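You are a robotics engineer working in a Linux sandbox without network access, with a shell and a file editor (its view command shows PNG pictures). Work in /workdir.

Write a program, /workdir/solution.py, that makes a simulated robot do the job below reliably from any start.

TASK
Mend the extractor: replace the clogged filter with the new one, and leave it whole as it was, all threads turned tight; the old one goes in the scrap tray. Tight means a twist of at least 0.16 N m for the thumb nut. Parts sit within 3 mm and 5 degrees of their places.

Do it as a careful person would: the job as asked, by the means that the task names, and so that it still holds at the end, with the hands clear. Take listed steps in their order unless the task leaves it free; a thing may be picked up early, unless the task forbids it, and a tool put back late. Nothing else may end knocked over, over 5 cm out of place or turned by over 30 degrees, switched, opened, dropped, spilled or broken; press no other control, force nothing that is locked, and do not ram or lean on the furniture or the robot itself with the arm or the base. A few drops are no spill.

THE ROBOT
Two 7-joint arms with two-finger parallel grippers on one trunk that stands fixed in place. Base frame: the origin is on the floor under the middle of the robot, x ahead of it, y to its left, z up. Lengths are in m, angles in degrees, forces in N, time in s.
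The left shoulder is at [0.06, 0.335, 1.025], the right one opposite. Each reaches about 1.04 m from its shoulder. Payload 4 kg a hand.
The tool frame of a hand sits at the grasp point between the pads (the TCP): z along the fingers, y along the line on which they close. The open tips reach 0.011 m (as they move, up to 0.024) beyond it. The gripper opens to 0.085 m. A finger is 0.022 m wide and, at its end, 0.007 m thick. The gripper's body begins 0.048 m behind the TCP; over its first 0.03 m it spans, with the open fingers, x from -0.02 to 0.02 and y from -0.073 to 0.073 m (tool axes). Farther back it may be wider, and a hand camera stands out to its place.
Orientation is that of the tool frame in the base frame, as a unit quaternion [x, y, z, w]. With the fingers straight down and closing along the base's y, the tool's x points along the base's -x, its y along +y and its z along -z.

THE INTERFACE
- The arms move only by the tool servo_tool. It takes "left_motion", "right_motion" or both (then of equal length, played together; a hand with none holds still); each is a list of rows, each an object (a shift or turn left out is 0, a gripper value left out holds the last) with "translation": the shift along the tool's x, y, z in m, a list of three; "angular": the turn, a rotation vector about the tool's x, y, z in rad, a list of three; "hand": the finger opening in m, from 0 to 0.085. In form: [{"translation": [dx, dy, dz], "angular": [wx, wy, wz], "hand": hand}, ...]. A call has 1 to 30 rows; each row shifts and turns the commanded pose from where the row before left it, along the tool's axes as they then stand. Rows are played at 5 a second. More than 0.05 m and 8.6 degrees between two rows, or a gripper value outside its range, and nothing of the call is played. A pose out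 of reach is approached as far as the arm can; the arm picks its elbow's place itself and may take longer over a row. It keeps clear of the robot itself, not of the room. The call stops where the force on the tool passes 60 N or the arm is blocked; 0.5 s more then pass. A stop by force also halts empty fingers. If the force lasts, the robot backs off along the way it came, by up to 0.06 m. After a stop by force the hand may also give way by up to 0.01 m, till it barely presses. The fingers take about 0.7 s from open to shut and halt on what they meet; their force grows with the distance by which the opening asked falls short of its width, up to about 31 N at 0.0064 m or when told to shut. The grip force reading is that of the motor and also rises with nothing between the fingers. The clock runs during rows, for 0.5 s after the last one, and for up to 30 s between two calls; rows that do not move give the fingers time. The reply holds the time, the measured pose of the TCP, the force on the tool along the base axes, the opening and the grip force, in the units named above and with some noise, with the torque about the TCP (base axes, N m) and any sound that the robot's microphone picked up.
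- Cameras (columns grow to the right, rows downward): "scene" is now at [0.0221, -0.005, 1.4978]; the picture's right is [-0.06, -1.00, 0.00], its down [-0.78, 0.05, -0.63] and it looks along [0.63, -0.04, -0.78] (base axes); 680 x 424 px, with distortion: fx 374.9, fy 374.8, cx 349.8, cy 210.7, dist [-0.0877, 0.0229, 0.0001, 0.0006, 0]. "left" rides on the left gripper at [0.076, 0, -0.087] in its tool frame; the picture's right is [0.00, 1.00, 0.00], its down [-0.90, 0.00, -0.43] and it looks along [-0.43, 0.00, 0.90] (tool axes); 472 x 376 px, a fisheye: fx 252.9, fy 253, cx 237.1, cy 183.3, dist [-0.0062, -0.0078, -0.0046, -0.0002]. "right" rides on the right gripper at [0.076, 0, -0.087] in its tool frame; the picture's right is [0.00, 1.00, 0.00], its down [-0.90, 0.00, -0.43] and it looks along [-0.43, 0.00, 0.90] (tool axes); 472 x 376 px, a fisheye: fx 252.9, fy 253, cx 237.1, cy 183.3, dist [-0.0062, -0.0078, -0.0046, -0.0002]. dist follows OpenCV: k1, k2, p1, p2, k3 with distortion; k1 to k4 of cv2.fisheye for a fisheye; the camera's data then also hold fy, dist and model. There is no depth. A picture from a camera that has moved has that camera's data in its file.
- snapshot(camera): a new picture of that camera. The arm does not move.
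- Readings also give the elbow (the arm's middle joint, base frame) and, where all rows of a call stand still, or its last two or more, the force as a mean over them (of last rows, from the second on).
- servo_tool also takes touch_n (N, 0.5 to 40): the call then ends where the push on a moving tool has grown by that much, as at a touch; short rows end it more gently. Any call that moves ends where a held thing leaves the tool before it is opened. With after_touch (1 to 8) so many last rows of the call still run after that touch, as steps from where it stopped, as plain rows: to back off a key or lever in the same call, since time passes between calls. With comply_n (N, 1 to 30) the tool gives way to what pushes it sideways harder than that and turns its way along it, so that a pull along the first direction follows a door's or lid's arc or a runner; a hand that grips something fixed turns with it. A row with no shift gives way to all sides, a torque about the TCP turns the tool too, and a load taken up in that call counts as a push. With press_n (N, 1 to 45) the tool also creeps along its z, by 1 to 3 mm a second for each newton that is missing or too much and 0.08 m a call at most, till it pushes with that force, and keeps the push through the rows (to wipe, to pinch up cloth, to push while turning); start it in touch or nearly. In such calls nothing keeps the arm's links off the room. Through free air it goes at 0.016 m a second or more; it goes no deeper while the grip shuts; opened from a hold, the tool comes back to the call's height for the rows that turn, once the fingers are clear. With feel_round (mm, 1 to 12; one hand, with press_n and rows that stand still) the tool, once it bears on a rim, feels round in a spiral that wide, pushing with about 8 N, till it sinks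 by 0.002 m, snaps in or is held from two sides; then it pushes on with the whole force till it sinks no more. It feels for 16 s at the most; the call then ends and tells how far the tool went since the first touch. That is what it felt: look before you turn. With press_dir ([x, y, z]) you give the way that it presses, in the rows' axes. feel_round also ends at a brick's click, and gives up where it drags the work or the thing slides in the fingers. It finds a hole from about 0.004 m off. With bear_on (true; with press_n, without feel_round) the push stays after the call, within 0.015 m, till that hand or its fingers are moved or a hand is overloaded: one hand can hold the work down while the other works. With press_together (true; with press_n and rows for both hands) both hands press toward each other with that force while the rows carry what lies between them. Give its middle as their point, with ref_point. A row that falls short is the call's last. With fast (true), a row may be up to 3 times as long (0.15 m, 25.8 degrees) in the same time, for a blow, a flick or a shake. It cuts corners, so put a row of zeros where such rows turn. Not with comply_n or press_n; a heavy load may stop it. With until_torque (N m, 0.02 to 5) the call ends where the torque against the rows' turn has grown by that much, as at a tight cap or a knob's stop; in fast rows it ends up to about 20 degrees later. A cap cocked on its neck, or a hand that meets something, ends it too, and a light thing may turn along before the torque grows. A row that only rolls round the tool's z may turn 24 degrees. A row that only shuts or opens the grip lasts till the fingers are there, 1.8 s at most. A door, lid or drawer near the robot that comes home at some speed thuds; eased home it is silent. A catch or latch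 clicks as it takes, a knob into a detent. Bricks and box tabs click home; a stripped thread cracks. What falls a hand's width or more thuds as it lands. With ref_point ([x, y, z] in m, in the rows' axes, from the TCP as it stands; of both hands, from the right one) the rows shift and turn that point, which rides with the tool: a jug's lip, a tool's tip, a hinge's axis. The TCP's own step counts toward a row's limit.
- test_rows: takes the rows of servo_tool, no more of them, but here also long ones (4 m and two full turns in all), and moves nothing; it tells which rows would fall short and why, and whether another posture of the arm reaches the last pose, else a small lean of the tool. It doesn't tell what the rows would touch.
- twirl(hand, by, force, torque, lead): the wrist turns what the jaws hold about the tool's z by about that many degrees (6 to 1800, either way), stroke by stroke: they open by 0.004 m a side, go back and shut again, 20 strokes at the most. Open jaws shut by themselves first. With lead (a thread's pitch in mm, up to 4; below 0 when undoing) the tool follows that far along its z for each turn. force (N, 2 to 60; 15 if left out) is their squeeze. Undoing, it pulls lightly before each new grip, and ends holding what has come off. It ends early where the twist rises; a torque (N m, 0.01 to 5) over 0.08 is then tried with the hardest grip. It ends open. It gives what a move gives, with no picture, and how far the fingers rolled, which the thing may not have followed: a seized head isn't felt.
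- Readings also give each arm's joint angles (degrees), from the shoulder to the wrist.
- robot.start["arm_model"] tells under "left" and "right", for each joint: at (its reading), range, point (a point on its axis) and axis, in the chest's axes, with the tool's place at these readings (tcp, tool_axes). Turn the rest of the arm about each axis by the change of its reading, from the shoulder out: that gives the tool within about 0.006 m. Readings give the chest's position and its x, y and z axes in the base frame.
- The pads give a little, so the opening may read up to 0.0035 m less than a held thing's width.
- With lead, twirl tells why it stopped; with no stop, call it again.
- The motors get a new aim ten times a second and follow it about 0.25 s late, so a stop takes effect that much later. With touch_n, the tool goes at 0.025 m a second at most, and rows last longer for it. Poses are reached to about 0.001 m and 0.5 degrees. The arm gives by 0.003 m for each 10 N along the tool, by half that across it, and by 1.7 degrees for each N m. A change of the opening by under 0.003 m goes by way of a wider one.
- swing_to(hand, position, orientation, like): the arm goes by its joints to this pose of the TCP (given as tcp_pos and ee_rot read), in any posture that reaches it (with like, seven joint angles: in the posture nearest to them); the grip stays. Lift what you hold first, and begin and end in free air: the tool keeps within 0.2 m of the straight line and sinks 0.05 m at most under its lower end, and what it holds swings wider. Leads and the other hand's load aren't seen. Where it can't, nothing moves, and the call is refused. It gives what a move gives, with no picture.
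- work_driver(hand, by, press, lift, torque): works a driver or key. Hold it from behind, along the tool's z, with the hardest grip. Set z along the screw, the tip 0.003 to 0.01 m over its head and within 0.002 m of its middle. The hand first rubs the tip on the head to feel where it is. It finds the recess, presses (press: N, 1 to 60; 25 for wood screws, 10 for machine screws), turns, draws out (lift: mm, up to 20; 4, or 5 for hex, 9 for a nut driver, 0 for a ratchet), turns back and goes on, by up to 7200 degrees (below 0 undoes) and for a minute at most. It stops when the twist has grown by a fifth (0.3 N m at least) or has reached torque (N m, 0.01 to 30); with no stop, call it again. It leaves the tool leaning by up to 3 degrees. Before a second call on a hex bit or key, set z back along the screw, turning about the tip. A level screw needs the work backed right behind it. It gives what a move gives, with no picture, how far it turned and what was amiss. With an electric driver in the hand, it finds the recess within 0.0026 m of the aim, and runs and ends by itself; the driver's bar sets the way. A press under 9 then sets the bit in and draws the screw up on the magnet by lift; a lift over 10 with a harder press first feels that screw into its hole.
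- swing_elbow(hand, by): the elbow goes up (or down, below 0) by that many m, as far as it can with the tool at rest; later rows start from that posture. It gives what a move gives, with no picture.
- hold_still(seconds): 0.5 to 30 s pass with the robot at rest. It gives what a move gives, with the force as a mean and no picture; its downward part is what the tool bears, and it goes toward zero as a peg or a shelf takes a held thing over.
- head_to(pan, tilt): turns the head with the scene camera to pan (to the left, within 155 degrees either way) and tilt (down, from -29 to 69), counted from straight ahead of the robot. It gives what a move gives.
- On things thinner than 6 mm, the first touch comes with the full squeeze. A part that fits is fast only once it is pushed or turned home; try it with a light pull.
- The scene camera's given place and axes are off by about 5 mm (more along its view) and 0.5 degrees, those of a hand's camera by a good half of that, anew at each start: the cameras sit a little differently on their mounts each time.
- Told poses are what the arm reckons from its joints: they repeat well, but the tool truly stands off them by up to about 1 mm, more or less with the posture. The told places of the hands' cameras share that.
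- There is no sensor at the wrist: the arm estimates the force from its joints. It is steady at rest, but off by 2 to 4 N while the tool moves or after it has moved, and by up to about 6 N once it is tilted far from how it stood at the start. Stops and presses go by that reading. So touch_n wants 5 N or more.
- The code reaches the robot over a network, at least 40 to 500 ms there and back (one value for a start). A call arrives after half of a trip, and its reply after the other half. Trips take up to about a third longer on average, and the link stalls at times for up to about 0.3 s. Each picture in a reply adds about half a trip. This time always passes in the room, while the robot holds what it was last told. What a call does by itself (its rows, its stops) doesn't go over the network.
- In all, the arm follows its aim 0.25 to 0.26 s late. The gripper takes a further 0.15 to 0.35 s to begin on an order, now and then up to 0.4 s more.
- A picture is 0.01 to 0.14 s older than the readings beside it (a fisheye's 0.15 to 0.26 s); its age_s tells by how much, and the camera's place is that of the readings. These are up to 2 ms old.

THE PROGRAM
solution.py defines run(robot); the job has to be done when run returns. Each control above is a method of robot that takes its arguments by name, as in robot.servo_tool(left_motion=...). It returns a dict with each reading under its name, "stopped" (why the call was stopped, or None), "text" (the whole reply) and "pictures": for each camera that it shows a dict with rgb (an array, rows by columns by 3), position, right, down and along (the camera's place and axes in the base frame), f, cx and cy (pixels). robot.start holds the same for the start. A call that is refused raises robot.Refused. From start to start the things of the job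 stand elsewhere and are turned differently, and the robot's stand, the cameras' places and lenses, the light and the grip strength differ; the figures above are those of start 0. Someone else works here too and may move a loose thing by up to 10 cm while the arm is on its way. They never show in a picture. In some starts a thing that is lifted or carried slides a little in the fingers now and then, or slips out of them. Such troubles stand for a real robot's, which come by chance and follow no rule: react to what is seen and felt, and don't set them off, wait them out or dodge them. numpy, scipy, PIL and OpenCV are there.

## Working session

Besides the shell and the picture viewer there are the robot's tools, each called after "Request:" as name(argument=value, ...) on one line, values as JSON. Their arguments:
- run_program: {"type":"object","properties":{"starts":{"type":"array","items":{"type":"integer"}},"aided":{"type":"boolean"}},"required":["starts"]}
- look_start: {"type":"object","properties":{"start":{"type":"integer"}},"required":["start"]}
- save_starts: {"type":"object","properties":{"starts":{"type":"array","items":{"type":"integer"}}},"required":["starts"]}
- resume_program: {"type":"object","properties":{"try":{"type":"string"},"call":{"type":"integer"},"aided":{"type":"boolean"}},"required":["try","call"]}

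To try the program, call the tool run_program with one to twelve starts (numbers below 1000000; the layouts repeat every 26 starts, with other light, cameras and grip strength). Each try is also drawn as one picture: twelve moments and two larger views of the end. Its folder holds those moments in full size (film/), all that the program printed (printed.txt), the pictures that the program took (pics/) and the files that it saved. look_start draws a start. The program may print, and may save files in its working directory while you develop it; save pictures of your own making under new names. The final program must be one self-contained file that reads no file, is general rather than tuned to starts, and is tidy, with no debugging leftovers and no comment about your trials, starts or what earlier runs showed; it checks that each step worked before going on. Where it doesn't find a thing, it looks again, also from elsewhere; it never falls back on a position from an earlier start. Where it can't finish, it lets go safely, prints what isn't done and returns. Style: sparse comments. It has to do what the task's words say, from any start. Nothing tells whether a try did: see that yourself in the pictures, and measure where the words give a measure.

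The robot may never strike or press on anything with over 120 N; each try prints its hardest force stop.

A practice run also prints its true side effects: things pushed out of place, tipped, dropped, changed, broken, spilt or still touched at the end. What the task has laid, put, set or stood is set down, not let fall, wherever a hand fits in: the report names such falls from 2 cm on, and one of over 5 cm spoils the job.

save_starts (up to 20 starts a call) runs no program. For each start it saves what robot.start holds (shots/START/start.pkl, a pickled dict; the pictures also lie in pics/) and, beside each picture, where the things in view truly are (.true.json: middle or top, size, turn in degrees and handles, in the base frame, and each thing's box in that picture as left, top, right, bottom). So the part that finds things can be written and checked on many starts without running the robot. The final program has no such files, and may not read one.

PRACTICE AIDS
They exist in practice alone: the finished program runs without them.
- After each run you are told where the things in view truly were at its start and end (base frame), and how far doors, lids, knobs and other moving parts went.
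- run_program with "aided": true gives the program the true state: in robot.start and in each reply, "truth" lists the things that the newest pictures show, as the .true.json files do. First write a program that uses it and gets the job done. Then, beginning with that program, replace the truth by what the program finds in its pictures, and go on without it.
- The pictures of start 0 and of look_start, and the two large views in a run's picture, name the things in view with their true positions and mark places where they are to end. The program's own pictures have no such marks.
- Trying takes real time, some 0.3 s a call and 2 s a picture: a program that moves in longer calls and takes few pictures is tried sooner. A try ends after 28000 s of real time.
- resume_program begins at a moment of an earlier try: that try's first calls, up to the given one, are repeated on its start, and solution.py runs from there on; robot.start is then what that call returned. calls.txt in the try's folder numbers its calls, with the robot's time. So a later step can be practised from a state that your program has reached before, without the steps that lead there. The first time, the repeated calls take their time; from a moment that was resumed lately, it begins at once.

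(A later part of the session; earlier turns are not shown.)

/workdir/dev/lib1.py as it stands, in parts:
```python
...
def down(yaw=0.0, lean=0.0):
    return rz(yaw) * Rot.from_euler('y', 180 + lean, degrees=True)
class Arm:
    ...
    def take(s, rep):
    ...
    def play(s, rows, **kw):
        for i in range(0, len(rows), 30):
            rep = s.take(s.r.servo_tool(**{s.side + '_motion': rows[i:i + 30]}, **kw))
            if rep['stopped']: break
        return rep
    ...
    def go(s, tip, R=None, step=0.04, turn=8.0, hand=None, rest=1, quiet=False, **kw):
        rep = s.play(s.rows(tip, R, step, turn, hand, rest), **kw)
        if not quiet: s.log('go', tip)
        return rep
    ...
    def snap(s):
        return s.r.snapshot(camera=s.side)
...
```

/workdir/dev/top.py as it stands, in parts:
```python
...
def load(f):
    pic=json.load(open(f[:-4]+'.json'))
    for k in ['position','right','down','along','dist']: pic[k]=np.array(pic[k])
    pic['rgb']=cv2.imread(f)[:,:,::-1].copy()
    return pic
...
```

```bash
cd /workdir; ls; ls dev runs; cat dev/top.py; cat dev/lib1.py; cat solution.py | head -80
```

```text
dev
pics
runs
shots
solution.py
start0
dev:
col.py
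lib0.py
lib1.py
m.png
meas.py
mnt.py
mont.py
ov.py
ov0.png
ov1.png
ov2.png
top.py

runs:
003_start0
004_start0
005_start0
006_start0
007_start0
008_start0
009_start0
import pickle, json, numpy as np, cv2
def project(pic, P):
    P=np.asarray(P,float); d=P-pic['position']
    x,y,z=d@pic['right'],d@pic['down'],d@pic['along']
    k=pic['dist']
    if pic['model']=='fisheye':
        r=np.hypot(x,y)+1e-12; t=np.arctan2(r,z); t2=t*t
        s=t*(1+t2*(k[0]+t2*(k[1]+t2*(k[2]+t2*k[3]))))/r
        u,v=x*s,y*s
    else:
        a,b=x/z,y/z; r2=a*a+b*b; s=1+r2*(k[0]+r2*(k[1]+r2*k[4]))
        u=a*s+2*k[2]*a*b+k[3]*(r2+2*a*a); v=b*s+k[2]*(r2+2*b*b)+2*k[3]*a*b
    return np.stack([pic['cx']+pic['f']*u,pic['cy']+pic['fy']*v],-1)
def plan(pic,z,x0,x1,y0,y1,res):
    X,Y=np.meshgrid(np.arange(x1,x0,-res),np.arange(y1,y0,-res),indexing='ij')
    uv=project(pic,np.stack([X,Y,X*0+z],-1)).astype('f4')
    return cv2.remap(pic['rgb'],uv[...,0],uv[...,1],cv2.INTER_CUBIC)
def load(f):
    pic=json.load(open(f[:-4]+'.json'))
    for k in ['position','right','down','along','dist']: pic[k]=np.array(pic[k])
    pic['rgb']=cv2.imread(f)[:,:,::-1].copy()
    return pic
if __name__=='__main__':
    ims=[]
    for i in range(0,26,2):
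        s=pickle.load(open(f'shots/{i}/start.pkl','rb'))
        g=[t for t in json.load(open(f'shots/{i}/pics/000_scene.true.json'))['things'] if t['name']=='filter guard'][0]['centre']
        im=plan(s['pictures']['scene'],0.74,g[0]-0.3,g[0]+0.4,g[1]-0.55,g[1]+0.45,0.002)[:350,:500,::-1].copy()
        for a in range(0,350,50): cv2.line(im,(0,a),(499,a),(0,255,0),1)
        for a in range(25,500,50): cv2.line(im,(a,0),(a,349),(0,255,0),1)
        ims.append(im)
    cv2.imwrite('dev/m.png',np.vstack([np.hstack(ims[r*4:r*4+4]) for r in range(3)]))
import numpy as np, cv2, pickle
from scipy.spatial.transform import Rotation as Rot
def rz(a): return Rot.from_euler('z', a, degrees=True)
def down(yaw=0.0, lean=0.0):
    return rz(yaw) * Rot.from_euler('y', 180 + lean, degrees=True)
class Arm:
    def __init__(s, robot, side):
        s.r, s.side = robot, side
        s.mid = 160 if side == 'left' else -160
        s.take(robot.start)
    def take(s, rep):
        s.rep = rep
        s.p = np.array(rep[s.side + '_tcp_pos'], float)
        s.R = Rot.from_quat(rep[s.side + '_ee_rot'])
        s.gap = rep[s.side + '_finger_gap']
        s.f = np.array(rep[s.side + '_contact_force'], float)
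        s.t = np.array(rep[s.side + '_torque'], float)
        s.q = np.array(rep[s.side + '_joint angles'], float)
        s.tip = s.p + s.R.apply([0, 0, 0.024])
        return rep
    def yaw(s, R):
        y = R.apply([0, 1, 0])
        return (np.degrees(np.arctan2(-y[0], y[1])) - s.mid + 180) % 360 + s.mid - 180
    def rows(s, tip, R=None, step=0.04, turn=8.0, hand=None, rest=1):
        R = s.R if R is None else R
        p = np.array(tip, float) - R.apply([0, 0, 0.024])
        y0, y1 = s.yaw(s.R), s.yaw(R)
        S0 = rz(-y0) * s.R
        sw = (S0.inv() * rz(-y1) * R).as_rotvec()
        n = int(max(1, np.ceil(np.linalg.norm(p - s.p) / step), np.ceil((abs(y1 - y0) + np.degrees(np.linalg.norm(sw))) / turn)))
        Rs = [rz(y0 + (y1 - y0) * i / n) * S0 * Rot.from_rotvec(sw * i / n) for i in range(n + 1)]
        out = [dict(translation=a.inv().apply((p - s.p) / n).tolist(), angular=(a.inv() * b).as_rotvec().tolist()) for a, b in zip(Rs, Rs[1:])]
        if hand is not None: out[0]['hand'] = hand
        return out + [{}] * rest
    def play(s, rows, **kw):
        for i in range(0, len(rows), 30):
            rep = s.take(s.r.servo_tool(**{s.side + '_motion': rows[i:i + 30]}, **kw))
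            if rep['stopped']: break
        return rep
    def log(s, tag, e=None):
        print(tag, np.round(s.tip, 4).tolist(), '' if e is None else np.round((s.tip - e) * 1000, 1).tolist(), 'f', s.f.tolist(), 'tz', s.t[2], 'gap', s.gap, 't', s.rep['clock'], (s.rep['stopped'] or '')[:70], [(k, v) for k, v in s.rep.items() if not k.startswith(('left_', 'right_', 'chest', 'head', 'text', 'stopped', 'clock', 'truth', 'pictures', 'left j', 'right j'))] or '')
    def go(s, tip, R=None, step=0.04, turn=8.0, hand=None, rest=1, quiet=False, **kw):
        rep = s.play(s.rows(tip, R, step, turn, hand, rest), **kw)
        if not quiet: s.log('go', tip)
        return rep
    def fine(s, tip, R):
        s.go(tip, R, step=0.02, rest=2, quiet=True)
        es=[np.round((s.tip - tip) * 1000, 1).tolist()]
        for i in range(3):
            if np.linalg.norm(s.tip - tip) < 0.0004: break
            s.go(tip, R, rest=2, quiet=True); es.append(np.round((s.tip - tip) * 1000, 1).tolist())
        print('fine', es)
    def grip(s, w):
        rep = s.play([dict(hand=w)])
        s.log('grip')
        return rep
    def snap(s):
        return s.r.snapshot(camera=s.side)
def tr(rep, keys=('filter','nut','extractor')):
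    print('   ', '; '.join('%s %s %s %s' % (t['name'], t['centre'], t['yaw'], t['tilt']) for t in rep['truth'] if any(k in t['name'] for k in keys)))
Z=np.array([0,0,1.0])
import numpy as np, cv2, pickle
from scipy.spatial.transform import Rotation as Rot
def rz(a): return Rot.from_euler('z', a, degrees=True)
def down(yaw=0.0, lean=0.0):
    return rz(yaw) * Rot.from_euler('y', 180 + lean, degrees=True)
class Arm:
    def __init__(s, robot, side):
        s.r, s.side = robot, side
        s.mid = 160 if side == 'left' else -160
        s.take(robot.start)
    def take(s, rep):
        s.rep = rep
        s.p = np.array(rep[s.side + '_tcp_pos'], float)
        s.R = Rot.from_quat(rep[s.side + '_ee_rot'])
        s.gap = rep[s.side + '_finger_gap']
        s.f = np.array(rep[s.side + '_contact_force'], float)
        s.t = np.array(rep[s.side + '_torque'], float)
        s.q = np.array(rep[s.side + '_joint angles'], float)
        s.tip = s.p + s.R.apply([0, 0, 0.024])
        return rep
    def yaw(s, R):
        y = R.apply([0, 1, 0])
        return (np.degrees(np.arctan2(-y[0], y[1])) - s.mid + 180) % 360 + s.mid - 180
    def rows(s, tip, R=None, step=0.04, turn=8.0, hand=None, rest=1):
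        R = s.R if R is None else R
        p = np.array(tip, float) - R.apply([0, 0, 0.024])
        y0, y1 = s.yaw(s.R), s.yaw(R)
        S0 = rz(-y0) * s.R
        sw = (S0.inv() * rz(-y1) * R).as_rotvec()
        n = int(max(1, np.ceil(np.linalg.norm(p - s.p) / step), np.ceil((abs(y1 - y0) + np.degrees(np.linalg.norm(sw))) / turn)))
        Rs = [rz(y0 + (y1 - y0) * i / n) * S0 * Rot.from_rotvec(sw * i / n) for i in range(n + 1)]
        out = [dict(translation=a.inv().apply((p - s.p) / n).tolist(), angular=(a.inv() * b).as_rotvec().tolist()) for a, b in zip(Rs, Rs[1:])]
        if hand is not None: out[0]['hand'] = hand
        return out + [{}] * rest
    def play(s, rows, **kw):
        for i in range(0, len(rows), 30):
            rep = s.take(s.r.servo_tool(**{s.side + '_motion': rows[i:i + 30]}, **kw))
            if rep['stopped']: break
        return rep
    def log(s, tag, e=None):
        print(tag, np.round(s.tip, 4).tolist(), '' if e is None else np.round((s.tip - e) * 1000, 1).tolist(), 'f', s.f.tolist(), 'tz', s.t[2], 'gap', s.gap, 't', s.rep['clock'], (s.rep['stopped'] or '')[:70], [(k, v) for k, v in s.rep.items() if not k.startswith(('left_', 'right_', 'chest', 'head', 'text', 'stopped', 'clock', 'truth', 'pictures', 'left j', 'right j'))] or '')
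    def go(s, tip, R=None, step=0.04, turn=8.0, hand=None, rest=1, quiet=False, **kw):
        rep = s.play(s.rows(tip, R, step, turn, hand, rest), **kw)
        if not quiet: s.log('go', tip)
        return rep
    def fine(s, tip, R):
        s.go(tip, R, step=0.02, rest=2, quiet=True)
        es=[np.round((s.tip - tip) * 1000, 1).tolist()]
        for i in range(3):
            if np.linalg.norm(s.tip - tip) < 0.0004: break
            s.go(tip, R, rest=2, quiet=True); es.append(np.round((s.tip - tip) * 1000, 1).tolist())
        print('fine', es)
    def grip(s, w):
        rep = s.play([dict(hand=w)])
        s.log('grip')
        return rep
    def snap(s):
        return s.r.snapshot(camera=s.side)
def tr(rep, keys=('filter','nut','extractor')):
    print('   ', '; '.join('%s %s %s %s' % (t['name'], t['centre'], t['yaw'], t['tilt']) for t in rep['truth'] if any(k in t['name'] for k in keys)))
Z=np.array([0,0,1.0])

def roll(A, deg, drop=0.0, pre=(), **kw):
    n = int(np.ceil(abs(deg) / 24 - 1e-6))
    row = dict(angular=[0, 0, np.radians(deg / n) * 0.9999], translation=[0, 0, drop / n])
    A.play(list(pre) + [row] * n, **kw); A.log('roll %d q7 %.0f q3 %.0f' % (deg, A.q[6], A.q[2]))

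def run(robot):
    A = Arm(robot, 'right')
    roll(A, 130, 0.0012, until_torque=0.15); tr(A.snap(), ['nut'])
    A.go(A.tip + 0.003 * Z); tr(A.snap(), ['nut'])
    A.go(A.tip - 0.0005 * Z)
    for i in range(10):
        roll(A, -220, 0, pre=[dict(hand=0.036)])
        roll(A, 220, 0.0006, pre=[dict(hand=0.0)], until_torque=0.15)
        if i in (0, 4) or i > 6: tr(A.snap(), ['nut', 'extr'])
        if A.rep['stopped']: break
    A.take(robot.hold_still(seconds=1)); A.log('hold')
    A.grip(0.036); tr(A.snap(), ['nut', 'extr'])
    rep = A.take(robot.twirl(hand='right', by=360, force=30, torque=0.25, lead=1.0)); A.log('twirl'); print(rep['stopped']); tr(A.snap(), ['nut', 'extr'])
```

View /workdir/start0/pics/000_scene.png

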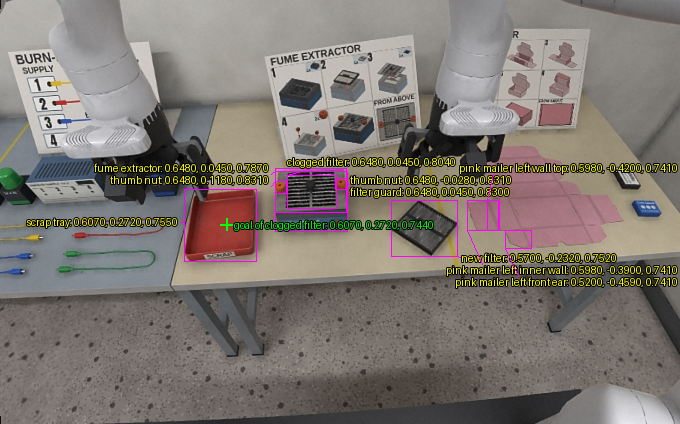

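```bash
cd /workdir; cat dev/mont.py; ls runs/003_start0/pics runs/007_start0/pics runs/008_start0/pics runs/004_start0/pics runs/006_start0/pics | grep -v json | tr '\n' ' '; cat runs/003_start0/pics/013*.json | head -50
```

```text
import sys, cv2, numpy as np, glob
# usage: mont.py out cols scale files...
out, cols, sc = sys.argv[1], int(sys.argv[2]), float(sys.argv[3])
ims=[]
for f in sys.argv[4:]:
    im=cv2.imread(f); im=cv2.resize(im,None,fx=sc,fy=sc,interpolation=cv2.INTER_CUBIC if sc>1 else cv2.INTER_AREA)
    cv2.putText(im,'/'.join(f.split('/')[-3::2]),(5,15),0,0.5,(0,255,255),1); ims.append(im)
h=max(i.shape[0] for i in ims); w=max(i.shape[1] for i in ims)
ims=[cv2.copyMakeBorder(i,0,h-i.shape[0],0,w-i.shape[1],0) for i in ims]
while len(ims)%cols: ims.append(ims[0]*0)
cv2.imwrite(out,np.vstack([np.hstack(ims[i:i+cols]) for i in range(0,len(ims),cols)]))
runs/003_start0/pics: 000_left.png 000_right.png 000_scene.png 003_right.png 006_right.png 008_right.png 011_right.png 013_right.png 016_right.png 018_right.png 021_right.png 023_right.png 026_right.png 028_right.png 030_right.png 032_scene.png  runs/004_start0/pics: 000_left.png 000_right.png 000_scene.png 005_right.png 014_right.png 017_right.png 020_right.png 023_right.png 026_right.png 029_right.png 032_right.png  runs/006_start0/pics: 000_left.png 000_right.png 000_scene.png 005_right.png 042_right.png 051_right.png 060_right.png 062_right.png 067_right.png 069_right.png 073_right.png 075_right.png 080_left.png 111_left.png 119_left.png 127_left.png 129_left.png 134_left.png 136_left.png 139_left.png 141_left.png  runs/007_start0/pics: 142_left.png 146_scene.png 148_right.png 150_right.png 152_right.png 154_right.png 156_right.png 159_right.png 161_right.png 164_right.png 167_right.png 170_right.png 173_right.png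 175_right.png 177_right.png 179_right.png 181_right.png 184_right.png 186_scene.png 188_left.png 194_left.png 197_left.png  runs/008_start0/pics: 203_left.png 205_left.png 207_left.png 212_left.png 216_right.png 218_right.png 220_right.png 226_right.png 228_right.png 231_right.png 236_right.png 238_right.png 241_right.png 254_right.png 256_right.png 259_right.png 262_right.png 265_right.png 271_right.png 274_right.png 278_right.png 280_right.png {"position": [0.5684, 0.0409, 1.0451], "right": [-0.0075, 1.0, -0.0], "down": [0.9043, 0.0068, 0.427], "along": [0.427, 0.0032, -0.9043], "f": 252.9, "cx": 237.1, "cy": 183.3, "fy": 253.0, "dist": [-0.0062, -0.0078, -0.0046, -0.0002], "model": "fisheye", "age_s": 0.199}
```

```bash
cd /workdir; python dev/mont.py dev/m.png 3 1.25 runs/003_start0/pics/{003,008,013,016,021,028}_right.png
```

```text
(no output)
```

View /workdir/dev/m.png

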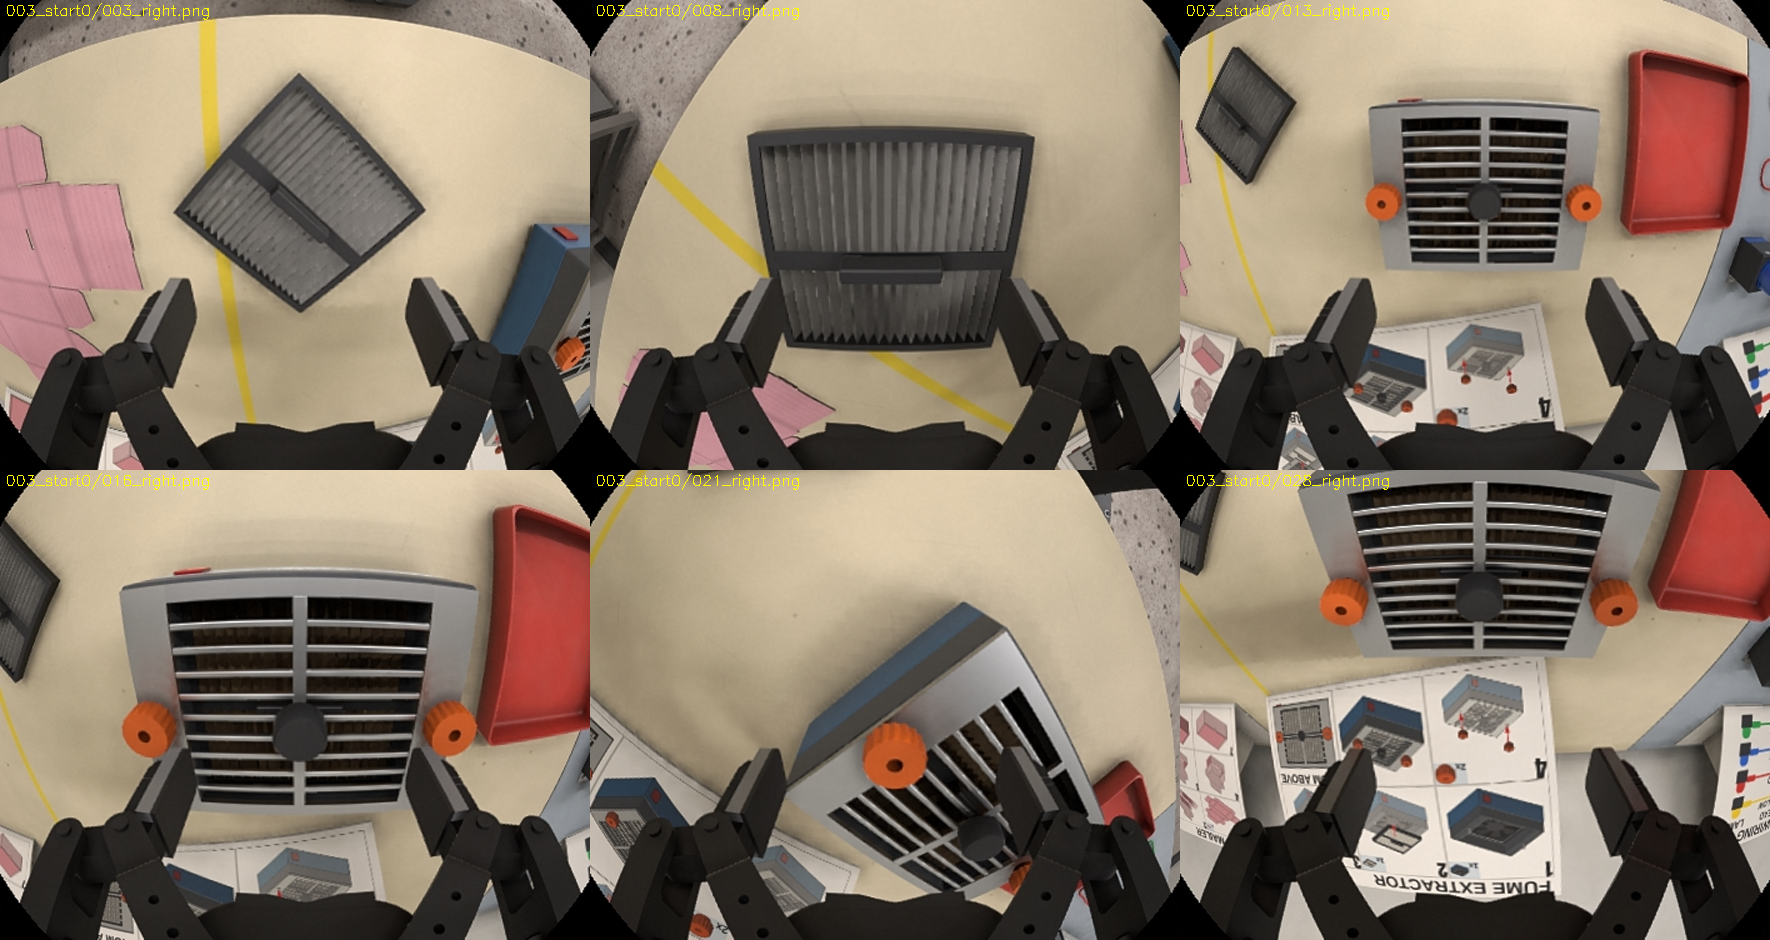

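```bash
cd /workdir; python dev/mont.py dev/m.png 4 1.0 runs/007_start0/pics/{148,152,154,161,170,175,179,184}_right.png runs/008_start0/pics/{203_left,207_left,212_left,216_right,228_right,236_right,254_right,265_right}.png;  python dev/mont.py dev/m2.png 4 1.0 runs/008_start0/pics/{241,262,271,274,278,280}_right.png runs/004_start0/pics/{005,014,017,032}_right.png runs/006_start0/pics/{051,069}_right.png
```

```text
(no output)
```

View /workdir/dev/m.png

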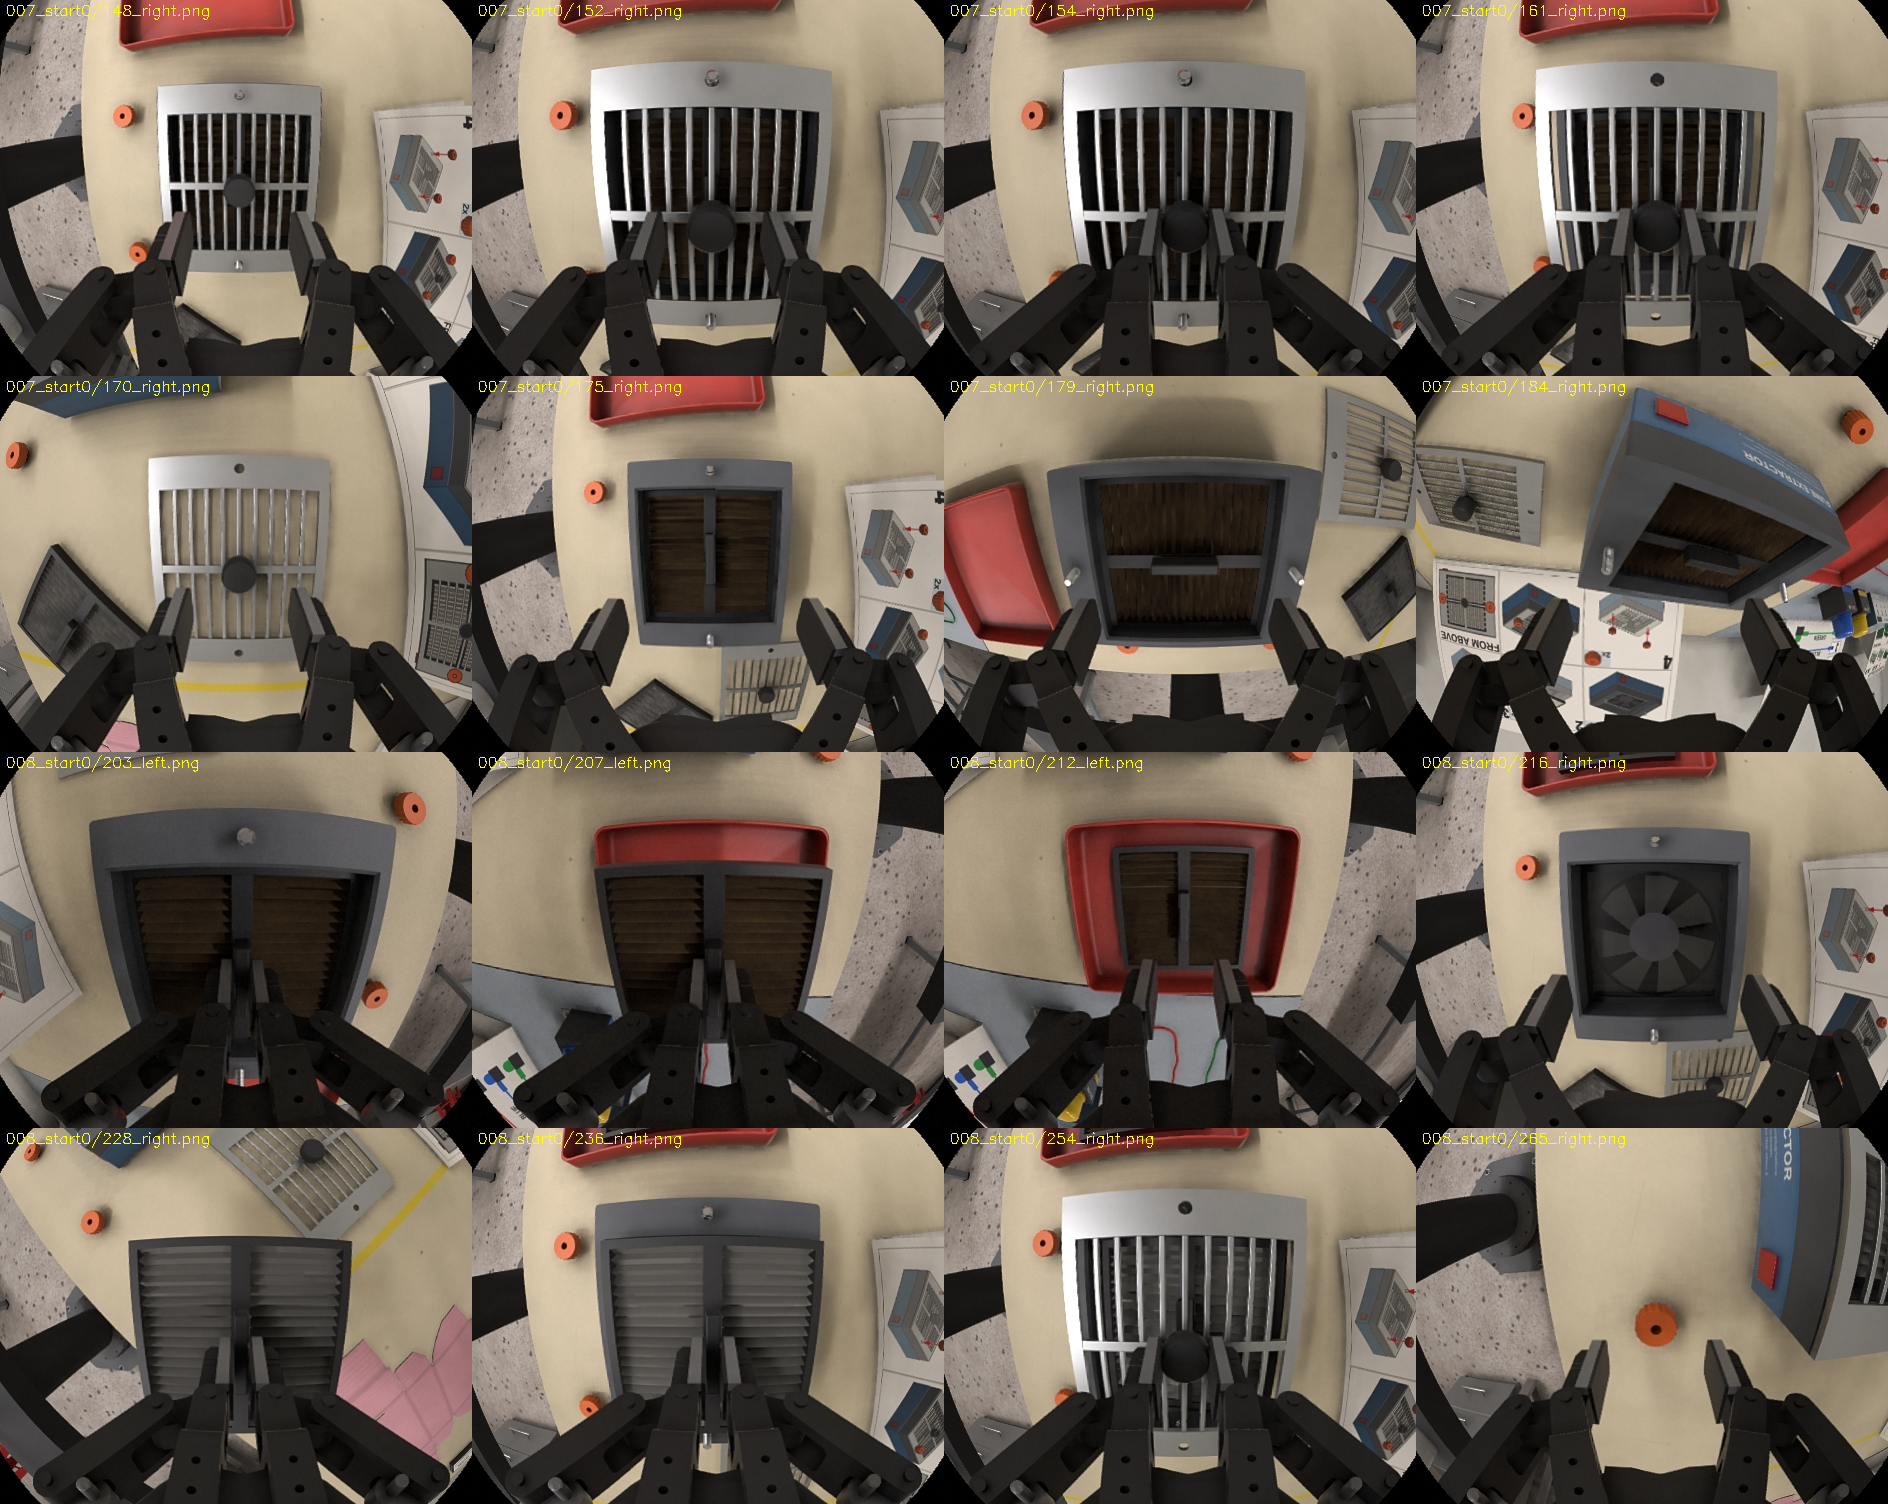

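View /workdir/dev/m2.png

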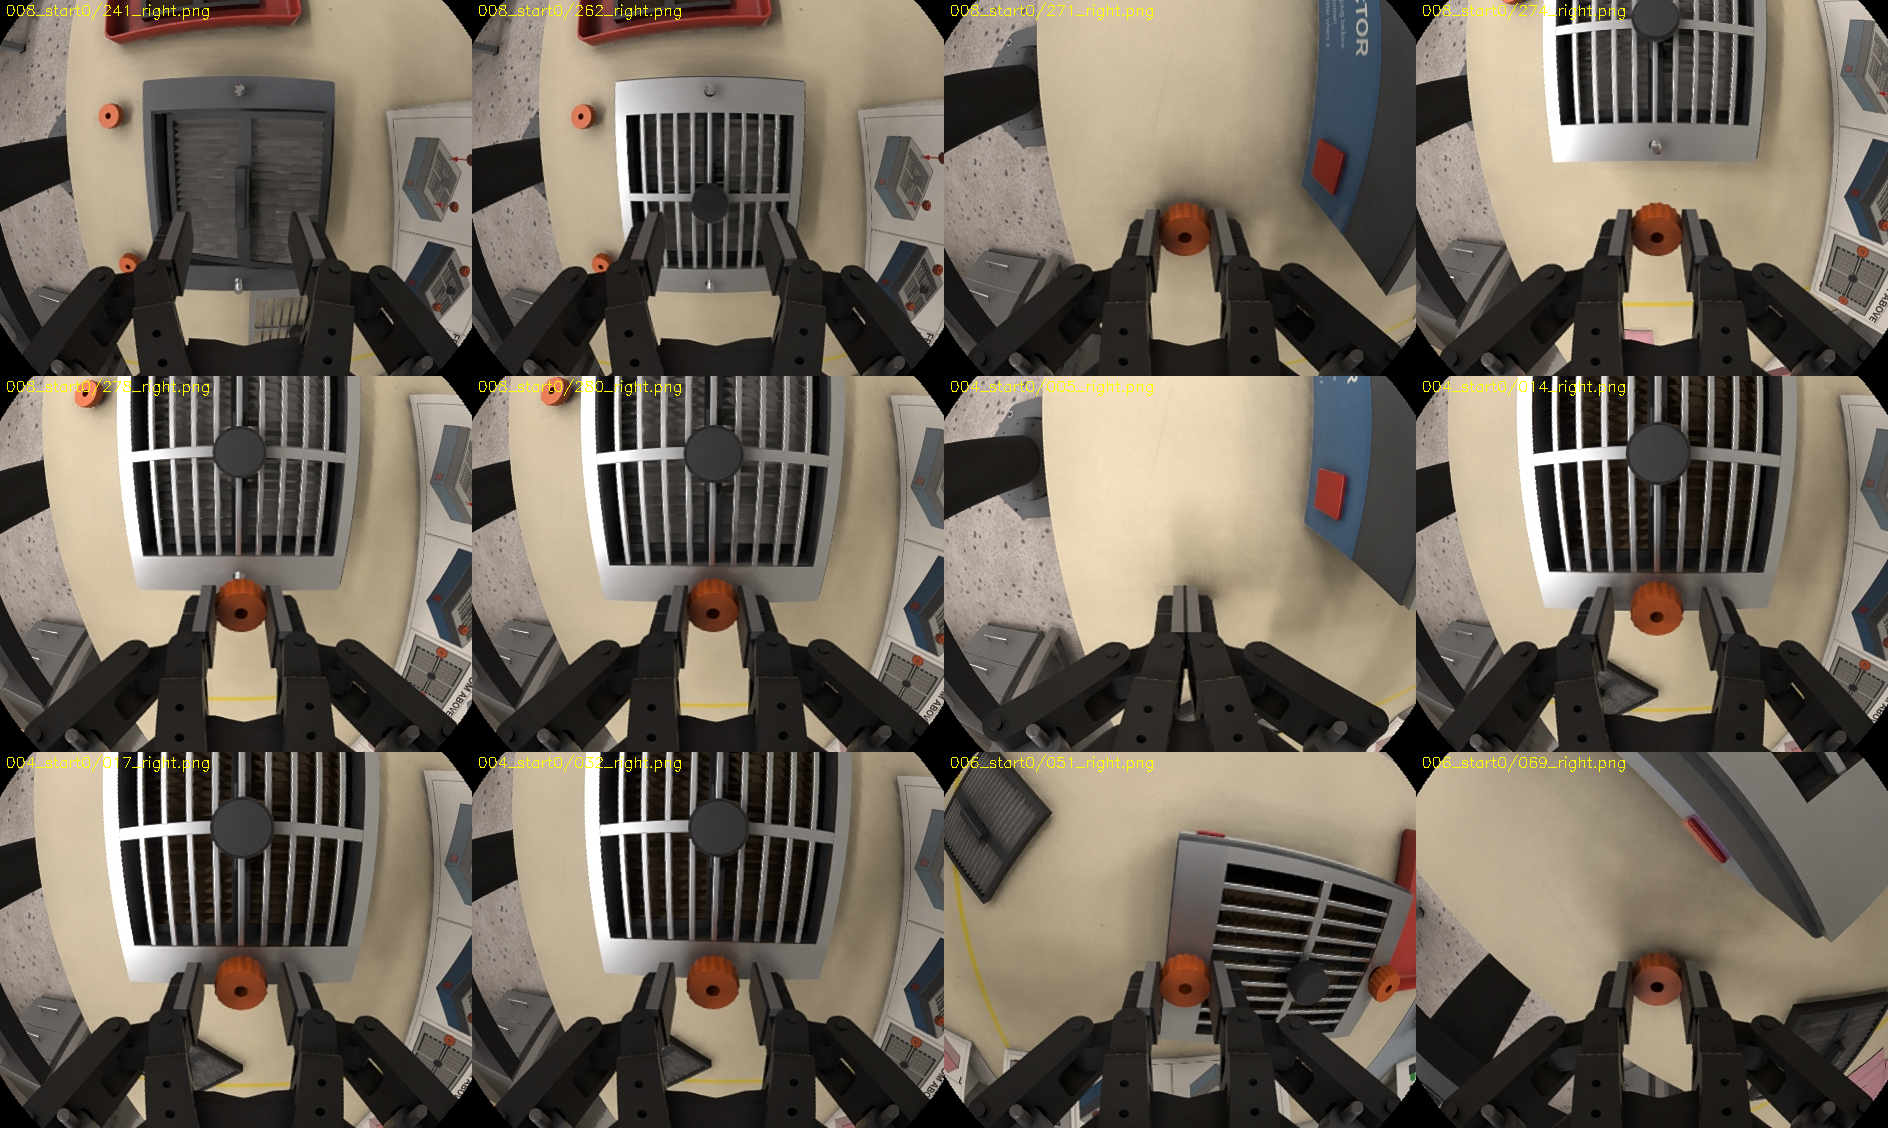

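```bash
cd /workdir; cp dev/lib1.py solution.py; cat >> solution.py <<'EOF'

def run(robot):
    import json
    L, A = Arm(robot, 'left'), Arm(robot, 'right')
    L.go([0.42, 0.40, 1.0], down(90), quiet=True); A.go([0.42, -0.40, 1.0], down(-90), quiet=True)
    robot.head_to(pan=0, tilt=50)
    rep = robot.snapshot(camera='scene'); T = rep['truth']
    log = [T]
    g = np.array([t for t in T if t['name'] == 'filter guard'][0]['centre']); f = [t for t in T if t['name'] == 'new filter'][0]
    nut = np.array([g[0], g[1] - 0.073, 0.852])
    def shot(tag):
        r = A.snap(); p = r['pictures']['right']
        m = A.R.inv().apply(np.array(p['position']) - A.p)
        print(tag, np.round(A.tip * 1000, 1).tolist(), np.round(m * 1000, 1).tolist(), np.round(A.R.inv().apply(p['along']), 4).tolist())
        log.append(dict(tag=tag, p=A.p.tolist(), q=A.R.as_quat().tolist(), gap=A.gap, truth=r['truth']))
        return r
    A.go([nut[0] - 0.03, nut[1], 0.90], down(-90, 10), hand=0.045, quiet=True); r = shot('high'); print(r.keys(), r['text'][:300])
    for yaw in (-90, 0, -180, -270):
        A.go(nut, down(yaw), quiet=True); shot('yaw%d' % yaw)
        if yaw in (-90,):
            for i in range(4):
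                A.take(robot.hold_still(seconds=0.5)); print('  hold', np.round(A.tip * 1000, 1).tolist())
            shot('again')
            for i in range(4):
                A.play([{}]); print('  still', np.round(A.tip * 1000, 1).tolist())
            for i in range(4):
                A.play([dict(translation=[0.0005, 0, 0]), {}]); print('  step', np.round(A.tip * 1000, 1).tolist())
            shot('again')
    A.go(nut + [-0.02, 0, 0.03], down(-90, 5), quiet=True)
    A.go([f['centre'][0] - 0.03, f['centre'][1], 0.88], down(-40, 12), quiet=True); shot('filter')
    json.dump(log, open('log.json', 'w'))
EOF
python - <<'EOF'
import json, numpy as np, sys
sys.path.insert(0,'dev')
from lib1 import down
S=np.array([0.06,-0.335,1.025])
for i in range(26):
    T={t['name']:t for t in json.load(open(f'shots/{i}/pics/000_scene.true.json'))['things']}
    if 'new filter' not in T: print(i,'no filter'); continue
    g=T['filter guard']['centre']; f=T['new filter']; 
    def d(tip,R): return np.linalg.norm(np.array(tip)-R.apply([0,0,0.3335])-S)
    need=[l for l in range(0,46) if d([g[0],g[1],0.875],down(-90,l))<0.728][0]
    o=[]
    for y in (f['yaw']%180-360,f['yaw']%180-180,f['yaw']%180):
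        if -310<y<20: o.append((round(y),[l for l in range(0,36,5) if d([*f['centre'][:2],0.76],down(y,l))<0.728]))
    print(i,g[:2],T['filter guard']['yaw'],'need',need,f['centre'][:2],[(y,l[:1],l[-1:]) for y,l in o], T.get('scrap tray',{}).get('size'))
EOF
```

```text
0 [0.648, 0.045] -90.0 need 0 [0.57, -0.232] [(-134, [0], [35])] [0.16, 0.19, 0.03]
1 [0.648, 0.045] -90.0 need 0 [0.613, -0.253] [(-228, [0], [35]), (-48, [0], [35])] [0.16, 0.19, 0.03]
2 [0.698, -0.055] -90.0 need 0 [0.706, -0.274] [(-186, [0], [35]), (-6, [0], [10])] [0.16, 0.19, 0.03]
3 [0.698, -0.005] -90.0 need 6 [0.611, -0.206] [(-156, [0], [35])] [0.16, 0.19, 0.03]
4 [0.698, -0.055] -90.0 need 0 [0.71, -0.299] [(-186, [0], [35]), (-6, [0], [10])] [0.16, 0.19, 0.03]
5 [0.648, -0.005] -90.0 need 0 [0.768, -0.233] [(-255, [0], [35]), (-75, [0], [10])] [0.16, 0.19, 0.03]
6 [0.698, -0.005] -90.0 need 6 [0.631, -0.26] [(-149, [0], [35])] [0.16, 0.19, 0.03]
7 [0.698, -0.055] -90.0 need 0 [0.75, -0.286] [(-233, [0], [35]), (-53, [0], [10])] None
8 [0.698, -0.055] -90.0 need 0 [0.643, -0.341] [(-217, [0], [35]), (-37, [0], [30])] [0.16, 0.19, 0.03]
9 [0.648, -0.055] -90.0 need 0 [0.603, -0.299] [(-170, [0], [35]), (10, [0], [30])] [0.16, 0.19, 0.03]
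10 [0.648, -0.055] -90.0 need 0 [0.644, -0.257] [(-132, [0], [35])] [0.16, 0.19, 0.03]
11 [0.598, 0.045] -90.0 need 0 [0.587, -0.255] [(-269, [0], [35]), (-89, [0], [35])] [0.16, 0.19, 0.03]
12 [0.598, -0.105] -90.0 need 0 [0.641, -0.327] [(-260, [0], [35]), (-80, [0], [35])] [0.16, 0.19, 0.03]
13 [0.648, -0.005] -90.0 need 0 [0.588, -0.224] [(-287, [0], [35]), (-107, [0], [35])] [0.16, 0.19, 0.03]
14 [0.698, -0.055] -90.0 need 0 [0.693, -0.258] [(-148, [0], [35])] [0.16, 0.19, 0.03]
15 [0.698, -0.055] -90.0 need 0 [0.718, -0.3] [(-130, [0], [35])] [0.16, 0.19, 0.03]
16 [0.698, 0.095] -90.0 need 21 [0.714, -0.141] [(-171, [0], [35]), (9, [0], [5])] [0.16, 0.19, 0.03]
17 [0.698, -0.005] -90.0 need 6 [0.704, -0.318] [(-235, [0], [35]), (-55, [0], [20])] [0.16, 0.19, 0.03]
18 [0.648, -0.055] -90.0 need 0 [0.618, -0.256] [(-309, [0], [35]), (-129, [0], [35])] [0.16, 0.19, 0.03]
19 [0.598, -0.005] -90.0 need 0 [0.552, -0.275] [(-296, [0], [35]), (-116, [0], [35])] [0.16, 0.19, 0.03]
20 [0.648, -0.005] -90.0 need 0 [0.593, -0.23] [(-215, [0], [35]), (-35, [0], [35])] [0.16, 0.19, 0.03]
21 [0.598, -0.055] -90.0 need 0 [0.557, -0.276] [(-215, [0], [35]), (-35, [0], [35])] [0.16, 0.19, 0.03]
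22 [0.698, 0.045] -90.0 need 14 [0.759, -0.212] [(-220, [0], [35]), (-40, [0], [0])] [0.16, 0.19, 0.03]
23 [0.698, 0.095] -90.0 need 21 [0.715, -0.133] [(-253, [0], [35]), (-73, [0], [35])] [0.16, 0.19, 0.03]
24 [0.648, -0.005] -90.0 need 0 [0.664, -0.253] [(-145, [0], [35])] [0.16, 0.19, 0.03]
25 [0.698, -0.105] -90.0 need 0 [0.736, -0.309] [(-272, [0], [35]), (-92, [0], [35])] [0.16, 0.19, 0.03]
```

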